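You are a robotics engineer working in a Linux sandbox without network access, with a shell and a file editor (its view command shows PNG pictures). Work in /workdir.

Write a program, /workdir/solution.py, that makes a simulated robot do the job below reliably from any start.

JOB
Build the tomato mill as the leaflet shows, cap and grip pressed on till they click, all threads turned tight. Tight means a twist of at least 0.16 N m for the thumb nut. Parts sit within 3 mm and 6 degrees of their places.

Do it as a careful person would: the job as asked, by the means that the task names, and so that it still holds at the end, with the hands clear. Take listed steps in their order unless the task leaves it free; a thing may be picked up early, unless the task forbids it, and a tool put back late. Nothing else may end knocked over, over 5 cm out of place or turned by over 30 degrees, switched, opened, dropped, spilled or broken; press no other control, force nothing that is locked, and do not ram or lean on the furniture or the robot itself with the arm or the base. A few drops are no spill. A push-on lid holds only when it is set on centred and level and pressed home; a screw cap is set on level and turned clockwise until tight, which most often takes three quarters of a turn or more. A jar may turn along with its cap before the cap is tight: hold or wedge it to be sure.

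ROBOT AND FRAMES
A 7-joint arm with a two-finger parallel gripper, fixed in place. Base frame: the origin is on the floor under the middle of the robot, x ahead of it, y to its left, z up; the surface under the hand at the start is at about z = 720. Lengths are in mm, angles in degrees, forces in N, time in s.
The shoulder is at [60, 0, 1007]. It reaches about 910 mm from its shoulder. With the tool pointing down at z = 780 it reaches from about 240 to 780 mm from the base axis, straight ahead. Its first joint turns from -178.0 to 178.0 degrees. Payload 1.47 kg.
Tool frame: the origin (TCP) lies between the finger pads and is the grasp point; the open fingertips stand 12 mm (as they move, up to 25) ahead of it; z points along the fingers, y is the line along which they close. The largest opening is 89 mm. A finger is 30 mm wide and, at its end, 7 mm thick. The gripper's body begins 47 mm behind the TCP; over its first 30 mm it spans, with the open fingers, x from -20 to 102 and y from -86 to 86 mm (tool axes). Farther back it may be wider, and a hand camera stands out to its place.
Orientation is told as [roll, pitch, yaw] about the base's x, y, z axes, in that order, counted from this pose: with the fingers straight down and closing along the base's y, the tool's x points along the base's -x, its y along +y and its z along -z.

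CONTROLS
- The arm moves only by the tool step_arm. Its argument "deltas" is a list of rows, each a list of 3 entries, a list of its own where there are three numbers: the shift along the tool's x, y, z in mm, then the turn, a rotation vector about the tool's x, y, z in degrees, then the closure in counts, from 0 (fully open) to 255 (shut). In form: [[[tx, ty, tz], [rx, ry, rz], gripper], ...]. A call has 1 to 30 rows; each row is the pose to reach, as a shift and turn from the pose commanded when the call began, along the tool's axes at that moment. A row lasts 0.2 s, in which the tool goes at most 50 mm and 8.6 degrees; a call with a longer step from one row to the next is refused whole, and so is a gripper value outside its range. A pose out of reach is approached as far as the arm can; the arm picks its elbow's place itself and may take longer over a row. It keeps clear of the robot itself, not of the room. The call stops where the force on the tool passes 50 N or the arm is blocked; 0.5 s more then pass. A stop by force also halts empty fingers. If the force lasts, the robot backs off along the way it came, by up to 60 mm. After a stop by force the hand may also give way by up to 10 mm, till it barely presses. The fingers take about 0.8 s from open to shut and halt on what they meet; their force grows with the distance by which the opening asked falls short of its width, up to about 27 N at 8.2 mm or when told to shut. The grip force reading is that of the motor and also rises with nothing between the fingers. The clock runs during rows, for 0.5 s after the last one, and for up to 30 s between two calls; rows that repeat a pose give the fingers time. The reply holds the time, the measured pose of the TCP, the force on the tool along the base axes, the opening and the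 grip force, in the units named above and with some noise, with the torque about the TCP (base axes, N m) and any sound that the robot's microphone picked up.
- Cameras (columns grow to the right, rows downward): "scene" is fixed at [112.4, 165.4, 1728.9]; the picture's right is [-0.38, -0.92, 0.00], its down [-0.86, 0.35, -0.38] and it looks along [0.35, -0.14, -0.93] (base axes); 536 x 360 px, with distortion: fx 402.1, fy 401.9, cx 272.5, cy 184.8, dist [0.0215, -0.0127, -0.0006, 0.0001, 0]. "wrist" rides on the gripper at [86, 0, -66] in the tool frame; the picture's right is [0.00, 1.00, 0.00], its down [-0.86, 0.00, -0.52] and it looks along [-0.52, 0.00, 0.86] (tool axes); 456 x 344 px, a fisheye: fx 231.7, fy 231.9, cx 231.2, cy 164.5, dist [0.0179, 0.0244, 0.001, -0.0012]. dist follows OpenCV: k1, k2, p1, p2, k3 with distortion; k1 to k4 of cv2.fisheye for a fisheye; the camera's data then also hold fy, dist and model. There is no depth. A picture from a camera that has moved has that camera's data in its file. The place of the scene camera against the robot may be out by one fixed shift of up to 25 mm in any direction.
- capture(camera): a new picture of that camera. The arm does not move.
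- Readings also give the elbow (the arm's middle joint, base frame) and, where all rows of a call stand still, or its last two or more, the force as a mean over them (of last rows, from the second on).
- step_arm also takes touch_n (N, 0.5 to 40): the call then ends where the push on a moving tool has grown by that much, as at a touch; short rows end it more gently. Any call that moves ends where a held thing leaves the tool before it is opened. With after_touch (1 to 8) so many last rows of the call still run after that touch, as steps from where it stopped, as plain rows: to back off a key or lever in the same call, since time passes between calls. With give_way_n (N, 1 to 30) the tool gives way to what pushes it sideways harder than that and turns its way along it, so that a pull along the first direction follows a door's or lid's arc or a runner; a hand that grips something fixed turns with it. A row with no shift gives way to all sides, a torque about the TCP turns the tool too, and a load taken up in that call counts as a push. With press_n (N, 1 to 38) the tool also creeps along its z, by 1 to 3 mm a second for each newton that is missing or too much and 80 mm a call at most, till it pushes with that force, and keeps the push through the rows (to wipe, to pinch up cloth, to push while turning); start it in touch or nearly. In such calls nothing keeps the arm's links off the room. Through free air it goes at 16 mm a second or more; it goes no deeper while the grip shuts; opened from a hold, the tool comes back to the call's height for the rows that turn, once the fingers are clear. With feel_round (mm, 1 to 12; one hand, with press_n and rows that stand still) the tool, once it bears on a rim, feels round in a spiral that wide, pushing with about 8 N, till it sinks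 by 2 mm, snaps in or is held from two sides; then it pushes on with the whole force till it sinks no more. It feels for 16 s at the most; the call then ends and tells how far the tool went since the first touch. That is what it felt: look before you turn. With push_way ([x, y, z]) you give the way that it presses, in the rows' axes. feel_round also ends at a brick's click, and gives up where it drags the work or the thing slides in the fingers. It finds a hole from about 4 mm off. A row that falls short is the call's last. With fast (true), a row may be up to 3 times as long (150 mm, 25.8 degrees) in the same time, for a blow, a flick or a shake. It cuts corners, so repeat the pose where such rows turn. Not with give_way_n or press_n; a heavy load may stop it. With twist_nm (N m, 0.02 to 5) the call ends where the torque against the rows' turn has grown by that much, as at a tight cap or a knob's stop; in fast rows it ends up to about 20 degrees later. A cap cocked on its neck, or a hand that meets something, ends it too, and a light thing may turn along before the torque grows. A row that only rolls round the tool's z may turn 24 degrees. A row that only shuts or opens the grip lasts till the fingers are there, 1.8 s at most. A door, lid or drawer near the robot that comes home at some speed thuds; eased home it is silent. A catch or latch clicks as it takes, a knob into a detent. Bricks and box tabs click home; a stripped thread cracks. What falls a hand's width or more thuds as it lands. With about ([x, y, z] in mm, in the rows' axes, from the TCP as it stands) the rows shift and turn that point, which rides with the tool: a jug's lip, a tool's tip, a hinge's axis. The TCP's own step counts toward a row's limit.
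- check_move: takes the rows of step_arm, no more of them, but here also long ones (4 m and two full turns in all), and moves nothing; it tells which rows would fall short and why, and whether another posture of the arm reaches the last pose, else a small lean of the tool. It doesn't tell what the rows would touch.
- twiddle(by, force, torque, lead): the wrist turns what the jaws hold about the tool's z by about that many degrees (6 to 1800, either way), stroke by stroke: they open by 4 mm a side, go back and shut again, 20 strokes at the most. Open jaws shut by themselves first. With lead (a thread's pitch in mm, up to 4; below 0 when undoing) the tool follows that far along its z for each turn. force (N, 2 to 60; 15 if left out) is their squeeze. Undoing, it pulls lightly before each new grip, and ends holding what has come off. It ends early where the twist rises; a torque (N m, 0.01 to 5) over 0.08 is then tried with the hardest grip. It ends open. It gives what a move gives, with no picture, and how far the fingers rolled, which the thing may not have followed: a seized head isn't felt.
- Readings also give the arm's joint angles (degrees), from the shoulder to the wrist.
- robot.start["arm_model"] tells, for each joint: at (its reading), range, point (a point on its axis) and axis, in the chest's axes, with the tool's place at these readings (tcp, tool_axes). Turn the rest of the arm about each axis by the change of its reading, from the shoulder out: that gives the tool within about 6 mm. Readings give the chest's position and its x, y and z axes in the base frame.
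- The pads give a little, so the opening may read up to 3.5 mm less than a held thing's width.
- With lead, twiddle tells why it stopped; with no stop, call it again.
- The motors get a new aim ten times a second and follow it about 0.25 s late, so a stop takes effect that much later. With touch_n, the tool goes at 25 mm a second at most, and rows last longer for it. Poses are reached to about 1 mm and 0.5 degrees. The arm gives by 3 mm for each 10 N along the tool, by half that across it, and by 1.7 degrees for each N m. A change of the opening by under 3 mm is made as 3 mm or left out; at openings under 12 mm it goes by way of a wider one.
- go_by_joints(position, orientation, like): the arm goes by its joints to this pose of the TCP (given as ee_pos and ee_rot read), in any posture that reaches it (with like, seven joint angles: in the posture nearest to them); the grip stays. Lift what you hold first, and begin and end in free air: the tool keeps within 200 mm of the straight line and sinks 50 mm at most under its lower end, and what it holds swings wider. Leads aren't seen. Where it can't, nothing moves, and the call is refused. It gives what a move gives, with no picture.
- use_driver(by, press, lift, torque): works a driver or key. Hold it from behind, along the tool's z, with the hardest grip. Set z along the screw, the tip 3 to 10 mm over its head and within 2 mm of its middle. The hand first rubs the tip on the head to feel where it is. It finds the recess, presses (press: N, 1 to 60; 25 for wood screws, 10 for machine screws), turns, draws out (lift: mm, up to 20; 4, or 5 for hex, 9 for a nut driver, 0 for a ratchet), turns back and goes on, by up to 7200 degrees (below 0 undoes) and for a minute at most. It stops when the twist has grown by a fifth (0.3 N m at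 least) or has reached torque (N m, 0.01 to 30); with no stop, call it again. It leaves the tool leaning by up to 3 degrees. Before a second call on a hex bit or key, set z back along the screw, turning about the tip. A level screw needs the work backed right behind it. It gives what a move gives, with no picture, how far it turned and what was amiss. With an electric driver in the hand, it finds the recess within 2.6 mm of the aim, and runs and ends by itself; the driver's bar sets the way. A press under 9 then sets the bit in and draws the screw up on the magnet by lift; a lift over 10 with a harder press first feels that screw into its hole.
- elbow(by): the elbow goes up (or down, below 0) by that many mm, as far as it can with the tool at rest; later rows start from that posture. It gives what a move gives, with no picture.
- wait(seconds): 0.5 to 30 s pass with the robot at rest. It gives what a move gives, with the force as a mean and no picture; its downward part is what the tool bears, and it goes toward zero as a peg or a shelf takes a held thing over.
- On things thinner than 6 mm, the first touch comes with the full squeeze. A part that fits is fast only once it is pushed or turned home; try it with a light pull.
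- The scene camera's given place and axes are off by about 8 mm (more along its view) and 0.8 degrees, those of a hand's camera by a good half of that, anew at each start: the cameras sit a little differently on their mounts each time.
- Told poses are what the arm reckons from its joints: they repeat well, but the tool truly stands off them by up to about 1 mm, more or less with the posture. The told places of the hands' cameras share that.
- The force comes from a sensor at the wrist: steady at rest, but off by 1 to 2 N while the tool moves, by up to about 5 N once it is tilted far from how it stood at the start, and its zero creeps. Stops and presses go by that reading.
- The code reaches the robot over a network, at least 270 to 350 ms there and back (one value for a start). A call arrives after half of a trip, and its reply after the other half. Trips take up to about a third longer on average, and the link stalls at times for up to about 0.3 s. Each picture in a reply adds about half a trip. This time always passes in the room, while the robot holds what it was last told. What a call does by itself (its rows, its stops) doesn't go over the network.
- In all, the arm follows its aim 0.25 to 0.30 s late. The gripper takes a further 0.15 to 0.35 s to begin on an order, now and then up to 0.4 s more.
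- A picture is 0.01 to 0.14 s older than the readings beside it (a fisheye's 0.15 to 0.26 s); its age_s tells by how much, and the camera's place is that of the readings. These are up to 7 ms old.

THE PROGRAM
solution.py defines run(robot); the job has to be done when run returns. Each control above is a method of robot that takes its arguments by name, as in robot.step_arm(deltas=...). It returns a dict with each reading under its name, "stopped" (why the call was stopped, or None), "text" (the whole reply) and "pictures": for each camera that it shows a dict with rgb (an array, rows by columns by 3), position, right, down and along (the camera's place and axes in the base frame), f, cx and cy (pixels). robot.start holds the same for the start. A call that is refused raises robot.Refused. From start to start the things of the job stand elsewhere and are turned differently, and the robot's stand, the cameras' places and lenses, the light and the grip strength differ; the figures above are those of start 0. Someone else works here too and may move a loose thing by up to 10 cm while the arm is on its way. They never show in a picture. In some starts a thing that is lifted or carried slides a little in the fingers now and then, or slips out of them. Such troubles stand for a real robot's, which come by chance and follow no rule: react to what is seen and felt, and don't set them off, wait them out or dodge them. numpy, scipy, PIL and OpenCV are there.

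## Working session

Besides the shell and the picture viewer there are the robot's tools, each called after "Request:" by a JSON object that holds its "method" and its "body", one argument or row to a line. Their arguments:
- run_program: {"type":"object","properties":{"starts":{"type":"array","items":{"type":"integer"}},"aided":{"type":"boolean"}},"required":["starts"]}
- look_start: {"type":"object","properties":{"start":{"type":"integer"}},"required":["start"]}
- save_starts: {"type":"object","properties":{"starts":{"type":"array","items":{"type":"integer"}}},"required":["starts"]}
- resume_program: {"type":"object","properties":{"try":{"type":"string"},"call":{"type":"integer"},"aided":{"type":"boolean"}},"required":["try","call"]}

Start 0 reads:
time_s: 0.0
ee_pos: [286.5, -343.9, 989.4]
ee_rot: [-0.1, 0.0, 0.1]
wrist_force: [0.0, 0.0, 0.0]
ft_torque: [0.0, 0.0, 0.0]
grip_width: 88.8
gripper_force: 0.0
joint angles: [-54.6, -11.8, -1.8, 125.8, -0.5, 66.0, 123.6]
elbow: [54.1, 5.9, 1305.0]
chest position: [0.0, -0.0, 1007.1]
chest axes: [[1.0, -0.0004, 0.0], [0.0004, 1.0, 0.0], [0.0, 0.0, 1.0]]
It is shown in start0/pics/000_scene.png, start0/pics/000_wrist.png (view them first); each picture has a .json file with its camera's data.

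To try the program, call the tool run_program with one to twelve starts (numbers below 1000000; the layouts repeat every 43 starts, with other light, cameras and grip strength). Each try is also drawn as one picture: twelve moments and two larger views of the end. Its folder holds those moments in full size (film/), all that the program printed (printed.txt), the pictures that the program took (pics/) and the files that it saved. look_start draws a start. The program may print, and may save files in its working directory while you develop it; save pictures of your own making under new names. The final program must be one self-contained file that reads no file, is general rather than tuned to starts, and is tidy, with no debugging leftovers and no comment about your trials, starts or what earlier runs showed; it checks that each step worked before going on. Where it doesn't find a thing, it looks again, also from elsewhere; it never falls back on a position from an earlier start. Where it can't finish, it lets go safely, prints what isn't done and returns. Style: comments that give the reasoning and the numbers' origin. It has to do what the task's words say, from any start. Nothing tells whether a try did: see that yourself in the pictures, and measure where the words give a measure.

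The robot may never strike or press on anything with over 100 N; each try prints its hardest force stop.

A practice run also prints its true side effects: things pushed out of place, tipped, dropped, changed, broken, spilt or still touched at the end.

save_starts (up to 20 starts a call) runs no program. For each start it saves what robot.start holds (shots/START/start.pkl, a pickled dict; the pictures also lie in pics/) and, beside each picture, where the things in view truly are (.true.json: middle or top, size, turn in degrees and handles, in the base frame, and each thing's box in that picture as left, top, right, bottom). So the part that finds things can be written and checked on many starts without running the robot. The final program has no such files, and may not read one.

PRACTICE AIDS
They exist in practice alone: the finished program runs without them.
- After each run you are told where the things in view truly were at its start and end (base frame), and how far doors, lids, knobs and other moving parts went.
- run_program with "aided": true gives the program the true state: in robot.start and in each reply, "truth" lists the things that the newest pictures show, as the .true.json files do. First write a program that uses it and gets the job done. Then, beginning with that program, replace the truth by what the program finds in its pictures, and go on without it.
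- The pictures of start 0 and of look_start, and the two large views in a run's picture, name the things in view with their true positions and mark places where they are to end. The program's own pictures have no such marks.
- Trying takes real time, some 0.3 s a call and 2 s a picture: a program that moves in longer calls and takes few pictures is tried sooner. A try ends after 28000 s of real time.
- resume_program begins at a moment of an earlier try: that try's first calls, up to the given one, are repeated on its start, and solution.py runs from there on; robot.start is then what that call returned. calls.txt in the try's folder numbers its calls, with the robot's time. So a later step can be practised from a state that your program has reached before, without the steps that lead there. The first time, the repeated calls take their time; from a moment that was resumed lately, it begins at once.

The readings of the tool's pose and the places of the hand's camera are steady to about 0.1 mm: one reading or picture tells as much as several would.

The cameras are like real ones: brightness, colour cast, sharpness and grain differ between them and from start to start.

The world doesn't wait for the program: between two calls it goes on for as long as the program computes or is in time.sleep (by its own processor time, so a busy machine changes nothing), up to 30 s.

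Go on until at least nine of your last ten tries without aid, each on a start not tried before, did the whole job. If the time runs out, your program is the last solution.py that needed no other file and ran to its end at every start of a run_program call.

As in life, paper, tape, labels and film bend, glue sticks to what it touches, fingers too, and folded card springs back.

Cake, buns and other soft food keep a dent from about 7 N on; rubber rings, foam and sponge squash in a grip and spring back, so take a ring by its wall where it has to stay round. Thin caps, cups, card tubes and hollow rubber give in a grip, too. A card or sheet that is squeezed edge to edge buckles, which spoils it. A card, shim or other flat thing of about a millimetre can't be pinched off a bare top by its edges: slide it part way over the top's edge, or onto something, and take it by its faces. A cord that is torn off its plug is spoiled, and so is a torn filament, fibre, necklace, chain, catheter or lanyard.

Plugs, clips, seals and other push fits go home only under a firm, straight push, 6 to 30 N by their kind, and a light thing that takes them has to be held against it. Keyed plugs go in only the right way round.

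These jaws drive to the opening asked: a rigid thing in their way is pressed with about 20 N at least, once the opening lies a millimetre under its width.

```bash
cd /workdir; ls -laR . | head -50; cat start0/pics/*.json; nproc; free -g; python3 -c "import cv2, scipy, numpy; print(cv2.__version__, scipy.__version__, numpy.__version__)"
```

```text
.:
total 16
drwxr-xr-x  4 agent agent 4096 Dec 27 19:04 .
drwxr-xr-x 22 root  root  4096 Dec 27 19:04 ..
drwxr-xr-x  2 agent agent 4096 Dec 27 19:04 pics
drwxr-xr-x  3 agent agent 4096 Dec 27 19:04 start0

./pics:
total 8
drwxr-xr-x 2 agent agent 4096 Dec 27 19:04 .
drwxr-xr-x 4 agent agent 4096 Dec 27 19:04 ..

./start0:
total 12
drwxr-xr-x 3 agent agent 4096 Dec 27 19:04 .
drwxr-xr-x 4 agent agent 4096 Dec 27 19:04 ..
drwxr-xr-x 2 agent agent 4096 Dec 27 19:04 pics

./start0/pics:
total 568
drwxr-xr-x 2 agent agent   4096 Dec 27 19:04 .
drwxr-xr-x 3 agent agent   4096 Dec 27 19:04 ..
-rw-r--r-- 1 agent agent    276 Jan  1  1970 000_scene.json
-rw-r--r-- 1 agent agent 298620 Jan  1  1970 000_scene.png
-rw-r--r-- 1 agent agent    266 Jan  1  1970 000_wrist.json
-rw-r--r-- 1 agent agent 265169 Jan  1  1970 000_wrist.png
{"position": [112.4, 165.4, 1728.9], "right": [-0.3809, -0.9246, 0.0], "down": [-0.8561, 0.3526, -0.3778], "along": [0.3493, -0.1439, -0.9259], "f": 402.1, "cx": 272.5, "cy": 184.8, "fy": 401.9, "dist": [0.0215, -0.0127, -0.0006, 0.0001, 0], "model": "radial", "age_s": 0.112}{"position": [199.4, -344.7, 1057.3], "right": [-0.003, 1.0, -0.0008], "down": [0.856, 0.003, 0.5171], "along": [0.5171, 0.0008, -0.856], "f": 231.7, "cx": 231.2, "cy": 164.5, "fy": 231.9, "dist": [0.0179, 0.0244, 0.001, -0.0012], "model": "fisheye", "age_s": 0.217}2
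               total        used        free      shared  buff/cache   available
Mem:               3           0           3           0           0           3
Swap:              0           0           0
4.12.0 1.16.1 2.3.5
```

View /workdir/start0/pics/000_scene.png

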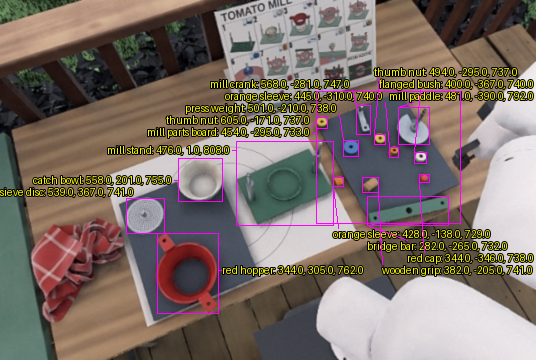

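View /workdir/start0/pics/000_wrist.png

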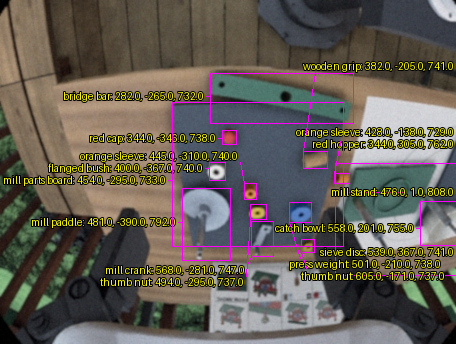

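Request:
{"method": "save_starts", "body": {
  "starts": [0,1,2,3,4,5,6,7,8,9,10,11,12,13,14,15,16,17,18,19]
}}

```text
shots/0: start.pkl, pics/000_scene.true.json, pics/000_wrist.true.json
shots/1: start.pkl, pics/000_scene.true.json, pics/000_wrist.true.json
shots/2: start.pkl, pics/000_scene.true.json, pics/000_wrist.true.json
shots/3: start.pkl, pics/000_scene.true.json, pics/000_wrist.true.json
shots/4: start.pkl, pics/000_scene.true.json, pics/000_wrist.true.json
shots/5: start.pkl, pics/000_scene.true.json, pics/000_wrist.true.json
shots/6: start.pkl, pics/000_scene.true.json, pics/000_wrist.true.json
shots/7: start.pkl, pics/000_scene.true.json, pics/000_wrist.true.json
shots/8: start.pkl, pics/000_scene.true.json, pics/000_wrist.true.json
shots/9: start.pkl, pics/000_scene.true.json, pics/000_wrist.true.json
shots/10: start.pkl, pics/000_scene.true.json, pics/000_wrist.true.json
shots/11: start.pkl, pics/000_scene.true.json, pics/000_wrist.true.json
shots/12: start.pkl, pics/000_scene.true.json, pics/000_wrist.true.json
shots/13: start.pkl, pics/000_scene.true.json, pics/000_wrist.true.json
shots/14: start.pkl, pics/000_scene.true.json, pics/000_wrist.true.json
shots/15: start.pkl, pics/000_scene.true.json, pics/000_wrist.true.json
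shots/16: start.pkl, pics/000_scene.true.json, pics/000_wrist.true.json
shots/17: start.pkl, pics/000_scene.true.json, pics/000_wrist.true.json
shots/18: start.pkl, pics/000_scene.true.json, pics/000_wrist.true.json
shots/19: start.pkl, pics/000_scene.true.json, pics/000_wrist.true.json
```

```bash
cd /workdir; ls -R shots/0; cat shots/0/pics/000_scene.true.json; echo; python3 -c "
import pickle
d=pickle.load(open('shots/0/start.pkl','rb'))
for k,v in d.items():
    if k=='pictures':
        for c,p in v.items(): print(c,{a:(b if a!='rgb' else b.shape) for a,b in p.items()})
    else: print(k,v)
"
```

```text
shots/0:
pics
start.pkl

shots/0/pics:
000_scene.json
000_scene.png
000_scene.true.json
000_wrist.json
000_wrist.png
000_wrist.true.json
{"time_s": 0.0, "things": [{"name": "mill stand", "centre": [476.0, 1.0, 808.0], "size": [220.0, 140.0, 176.0], "yaw": -88.0, "tilt": 0, "foot_top_z": [720.0, 896.0], "box": [236, 141, 333, 225]}, {"name": "catch bowl", "centre": [558.0, 201.0, 755.0], "size": [114.0, 114.0, 51.0], "yaw": 176.0, "tilt": 0, "foot_top_z": [730.0, 781.0], "box": [178, 158, 222, 201]}, {"name": "red hopper", "centre": [344.0, 305.0, 762.0], "size": [212.0, 139.0, 65.0], "yaw": -165.0, "tilt": 0, "foot_top_z": [730.0, 795.0], "box": [157, 233, 218, 313]}, {"name": "sieve disc", "centre": [539.0, 367.0, 741.0], "size": [97.0, 97.0, 23.0], "yaw": -90.0, "tilt": 0, "foot_top_z": [730.0, 753.0], "box": [126, 198, 164, 233]}, {"name": "mill paddle", "centre": [481.0, -390.0, 792.0], "size": [88.0, 88.0, 125.0], "yaw": -3.0, "tilt": 0, "foot_top_z": [730.0, 855.0], "box": [398, 107, 429, 144]}, {"name": "press weight", "centre": [501.0, -210.0, 738.0], "size": [40.0, 40.0, 16.0], "yaw": 106.0, "tilt": 0, "foot_top_z": [730.0, 746.0], "box": [343, 140, 358,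 156]}, {"name": "orange sleeve", "centre": [428.0, -138.0, 729.0], "size": [20.0, 20.0, 20.0], "yaw": -3.0, "tilt": 90, "foot_top_z": [716.0, 742.0], "box": [333, 177, 343, 186]}, {"name": "orange sleeve", "centre": [445.0, -310.0, 740.0], "size": [20.0, 20.0, 20.0], "yaw": 53.0, "tilt": 0, "foot_top_z": [730.0, 750.0], "box": [389, 147, 398, 157]}, {"name": "bridge bar", "centre": [282.0, -265.0, 732.0], "size": [212.0, 30.0, 10.0], "yaw": -99.0, "tilt": 13, "foot_top_z": [720.0, 745.0], "box": [367, 196, 448, 225]}, {"name": "flanged bush", "centre": [400.0, -367.0, 740.0], "size": [26.0, 25.0, 20.0], "yaw": -22.0, "tilt": 0, "foot_top_z": [730.0, 750.0], "box": [414, 152, 426, 163]}, {"name": "mill crank", "centre": [568.0, -281.0, 747.0], "size": [78.0, 20.0, 34.0], "yaw": -13.0, "tilt": 0, "foot_top_z": [730.0, 764.0], "box": [356, 105, 370, 134]}, {"name": "thumb nut", "centre": [605.0, -171.0, 737.0], "size": [28.0, 28.0, 15.0], "yaw": -168.0, "tilt": 0, "foot_top_z": [730.0, 745.0], "box": [316, 117, 327, 128]}, {"name": "thumb nut", "centre": [494.0, -295.0, 737.0], "size": [28.0, 28.0, 15.0], "yaw": -64.0, "tilt": 0, "foot_top_z": [730.0, 745.0], "box": [374, 134, 385, 144]}, {"name": "red cap", "centre": [344.0, -346.0, 738.0], "size": [19.0, 19.0, 16.0], "yaw": 161.0, "tilt": 0, "foot_top_z": [730.0, 746.0], "box": [419, 174, 429, 182]}, {"name": "wooden grip", "centre": [382.0, -205.0, 741.0], "size": [22.0, 22.0, 38.0], "yaw": 119.0, "tilt": 90, "foot_top_z": [730.0, 752.0], "box": [362, 177, 378, 192]}, {"name": "mill parts board", "centre": [454.0, -295.0, 733.0], "size": [270.0, 320.0, 26.0], "yaw": -90.0, "tilt": 0, "foot_top_z": [720.0, 746.0], "box": [316, 91, 460, 223]}]}
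stopped None
text time_s: 0.0
ee_pos: [286.5, -343.9, 989.4]
ee_rot: [-0.1, 0.0, 0.1]
wrist_force: [0.0, 0.0, 0.0]
ft_torque: [0.0, 0.0, 0.0]
grip_width: 88.8
gripper_force: 0.0
joint angles: [-54.6, -11.8, -1.8, 125.8, -0.5, 66.0, 123.6]
elbow: [54.1, 5.9, 1305.0]
chest position: [0.0, -0.0, 1007.1]
chest axes: [[1.0, -0.0004, 0.0], [0.0004, 1.0, 0.0], [0.0, 0.0, 1.0]]
time_s 0.0
ee_pos [286.5, -343.9, 989.4]
ee_rot [-0.1, 0.0, 0.1]
wrist_force [0.0, 0.0, 0.0]
ft_torque [0.0, 0.0, 0.0]
grip_width 88.8
gripper_force 0.0
joint angles [-54.6, -11.8, -1.8, 125.8, -0.5, 66.0, 123.6]
elbow [54.1, 5.9, 1305.0]
chest position [0.0, -0.0, 1007.1]
chest axes [[1.0, -0.0004, 0.0], [0.0004, 1.0, 0.0], [0.0, 0.0, 1.0]]
scene {'position': array([ 112.4,  165.4, 1728.9]), 'right': array([-0.3809, -0.9246,  0.    ]), 'down': array([-0.8561,  0.3526, -0.3778]), 'along': array([ 0.3493, -0.1439, -0.9259]), 'f': 402.1, 'cx': 272.5, 'cy': 184.8, 'fy': 401.9, 'dist': array([ 0.0215, -0.0127, -0.0006,  0.0001,  0.    ]), 'model': 'radial', 'age_s': 0.112, 'rgb': (360, 536, 3)}
wrist {'position': array([ 199.4, -344.7, 1057.3]), 'right': array([-3.e-03,  1.e+00, -8.e-04]), 'down': array([0.856 , 0.003 , 0.5171]), 'along': array([ 5.171e-01,  8.000e-04, -8.560e-01]), 'f': 231.7, 'cx': 231.2, 'cy': 164.5, 'fy': 231.9, 'dist': array([ 0.0179,  0.0244,  0.001 , -0.0012]), 'model': 'fisheye', 'age_s': 0.217, 'rgb': (344, 456, 3)}
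arm_model {'at': [-54.63, -11.84, -1.82, 125.82, -0.47, 65.98, 123.64], 'range': [[-175.0, 175.0], [-116.0, 118.0], [-175.0, 175.0], [-3.0, 181.0], [-175.0, 175.0], [-95.0, 178.0], [-175.0, 175.0]], 'point': [[60.0, 0.0, 0.0], [60.0, 0.0, 0.0], [25.2, 49.0, 286.8], [53.6, 6.2, 297.5], [244.5, -280.5, 229.1], [244.5, -280.5, 229.1], [286.8, -343.7, 132.2]], 'axis': [[0.0, 0.0, 1.0], [0.8154, 0.5789, 0.0], [-0.1188, 0.1673, 0.9787], [0.8329, 0.5533, 0.0065], [0.5078, -0.7596, -0.4064], [0.8311, 0.5561, -0.001], [-0.0004, -0.0012, -1.0]], 'slides': [False, False, False, False, False, False, False], 'tcp': [286.7, -343.9, -17.6], 'tool_axes': [[-1.0, -0.0026, 0.0004], [-0.0026, 1.0, -0.0012], [-0.0004, -0.0012, -1.0]]}
```

```bash
cd /workdir; mkdir -p v; python3 -c "
import cv2,numpy as np
im=cv2.imread('shots/0/pics/000_scene.png')
cv2.imwrite('v/a.png',cv2.resize(im,None,fx=3,fy=3,interpolation=cv2.INTER_CUBIC))
ims=[cv2.imread(f'shots/{i}/pics/000_scene.png') for i in range(1,13)]
print([i.shape for i in ims])
ims=[cv2.resize(i,(536,360)) for i in ims]
cv2.imwrite('v/b.png',np.vstack([np.hstack(ims[i*3:i*3+3]) for i in range(4)]))
"
```

```text
[(360, 536, 3), (360, 536, 3), (360, 536, 3), (360, 536, 3), (360, 536, 3), (360, 536, 3), (360, 536, 3), (360, 536, 3), (360, 536, 3), (360, 536, 3), (360, 536, 3), (360, 536, 3)]
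```

View /workdir/v/a.png

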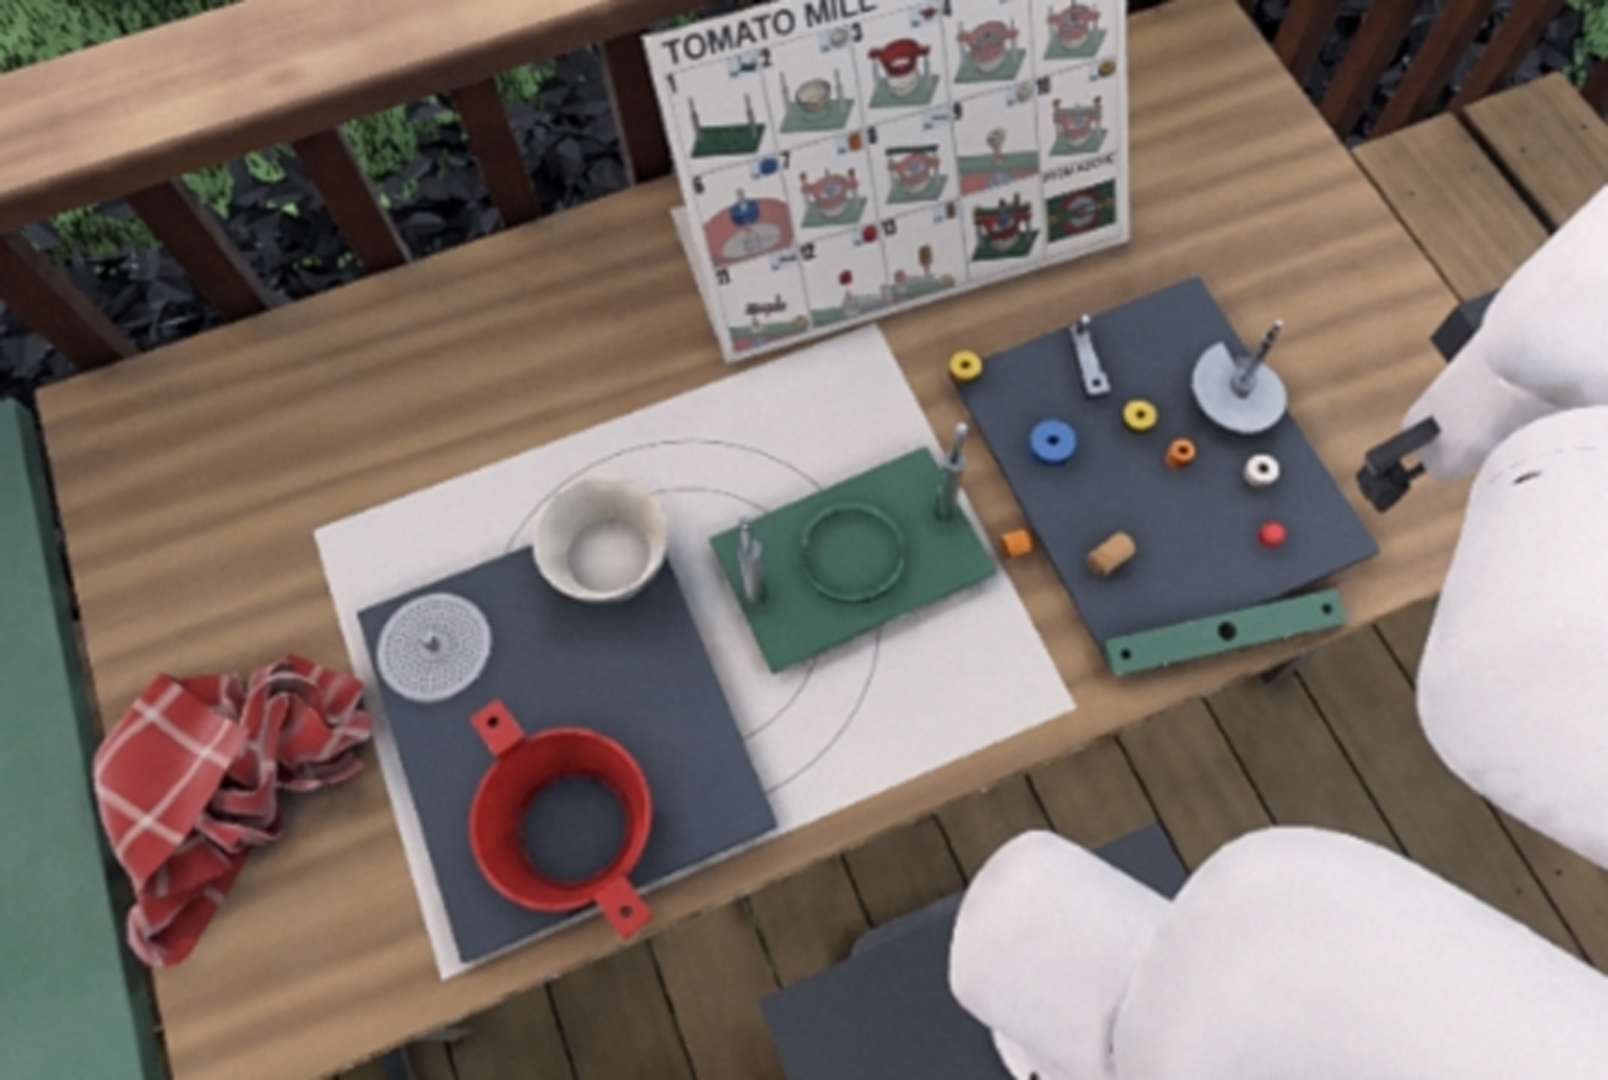

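View /workdir/v/b.png

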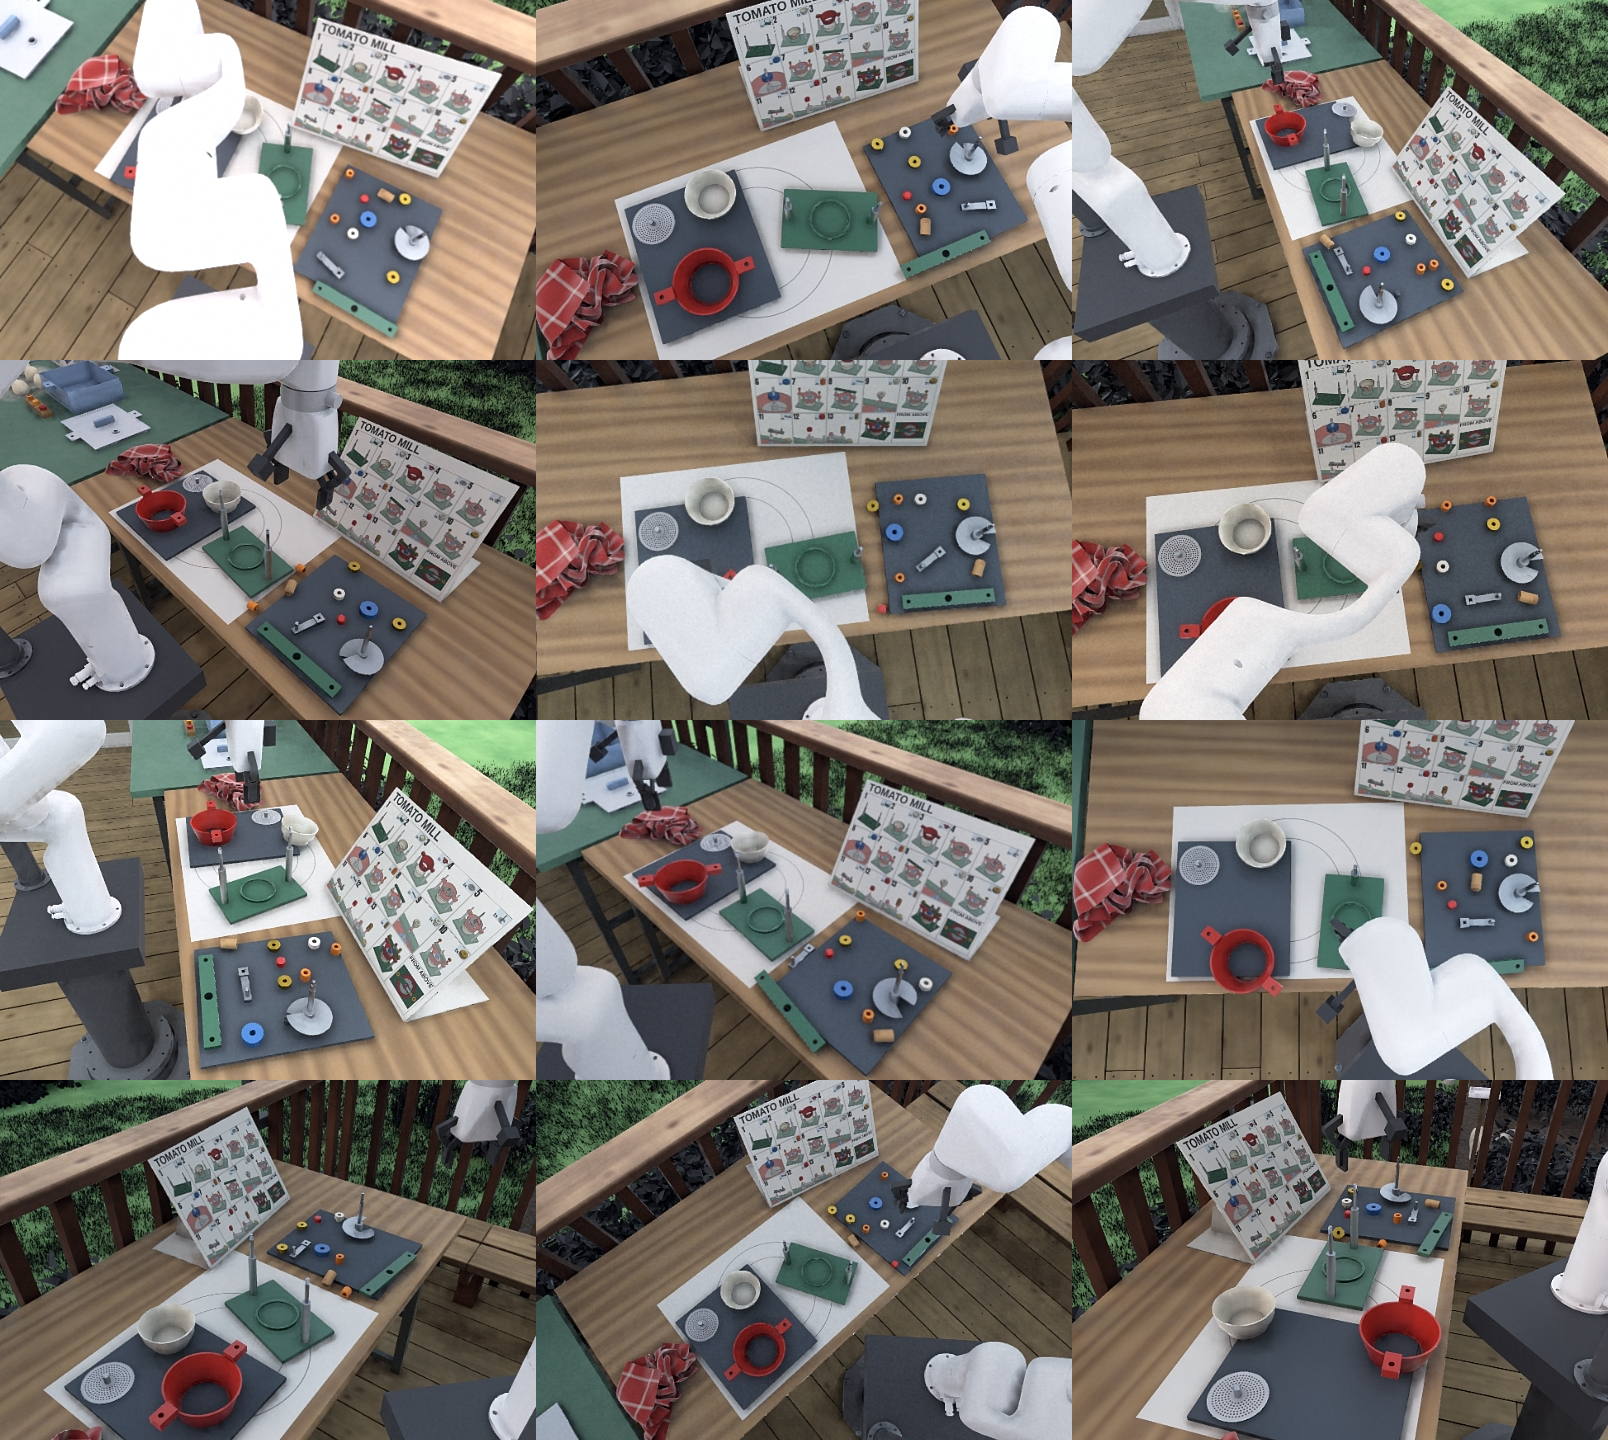

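Request:
{"method": "save_starts", "body": {
  "starts": [20,21,22,23,24,25,26,27,28,29,30,31,32,33,34,35,36,37,38,39]
}}

```text
shots/20: start.pkl, pics/000_scene.true.json, pics/000_wrist.true.json
shots/21: start.pkl, pics/000_scene.true.json, pics/000_wrist.true.json
shots/22: start.pkl, pics/000_scene.true.json, pics/000_wrist.true.json
shots/23: start.pkl, pics/000_scene.true.json, pics/000_wrist.true.json
shots/24: start.pkl, pics/000_scene.true.json, pics/000_wrist.true.json
shots/25: start.pkl, pics/000_scene.true.json, pics/000_wrist.true.json
shots/26: start.pkl, pics/000_scene.true.json, pics/000_wrist.true.json
shots/27: start.pkl, pics/000_scene.true.json, pics/000_wrist.true.json
shots/28: start.pkl, pics/000_scene.true.json, pics/000_wrist.true.json
shots/29: start.pkl, pics/000_scene.true.json, pics/000_wrist.true.json
shots/30: start.pkl, pics/000_scene.true.json, pics/000_wrist.true.json
shots/31: start.pkl, pics/000_scene.true.json, pics/000_wrist.true.json
shots/32: start.pkl, pics/000_scene.true.json, pics/000_wrist.true.json
shots/33: start.pkl, pics/000_scene.true.json, pics/000_wrist.true.json
shots/34: start.pkl, pics/000_scene.true.json, pics/000_wrist.true.json
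shots/35: start.pkl, pics/000_scene.true.json, pics/000_wrist.true.json
shots/36: start.pkl, pics/000_scene.true.json, pics/000_wrist.true.json
shots/37: start.pkl, pics/000_scene.true.json, pics/000_wrist.true.json
shots/38: start.pkl, pics/000_scene.true.json, pics/000_wrist.true.json
shots/39: start.pkl, pics/000_scene.true.json, pics/000_wrist.true.json
```

Request:
{"method": "save_starts", "body": {
  "starts": [40,41,42,43,44,45,46]
}}

```text
shots/40: start.pkl, pics/000_scene.true.json, pics/000_wrist.true.json
shots/41: start.pkl, pics/000_scene.true.json, pics/000_wrist.true.json
shots/42: start.pkl, pics/000_scene.true.json, pics/000_wrist.true.json
shots/43: start.pkl, pics/000_scene.true.json, pics/000_wrist.true.json
shots/44: start.pkl, pics/000_scene.true.json, pics/000_wrist.true.json
shots/45: start.pkl, pics/000_scene.true.json, pics/000_wrist.true.json
shots/46: start.pkl, pics/000_scene.true.json, pics/000_wrist.true.json
```

Request:
{"method": "look_start", "body": {
  "start": 4
}}

```text
time_s: 0.0
ee_pos: [408.9, -151.2, 1074.5]
ee_rot: [0.0, 0.0, -0.1]
wrist_force: [0.0, 0.0, 0.0]
ft_torque: [0.0, 0.0, 0.0]
grip_width: 88.8
gripper_force: 0.0
joint angles: [-29.8, -19.2, 5.3, 118.5, 1.8, 80.6, 155.0]
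elbow: [22.0, 28.0, 1300.9]
chest position: [0.1, 0.0, 1006.9]
chest axes: [[1.0, -0.0004, 0.0], [0.0004, 1.0, 0.0], [0.0, 0.0, 1.0]]
pictures: runs/004_start4/pics/000_scene.png, runs/004_start4/pics/000_wrist.png
```

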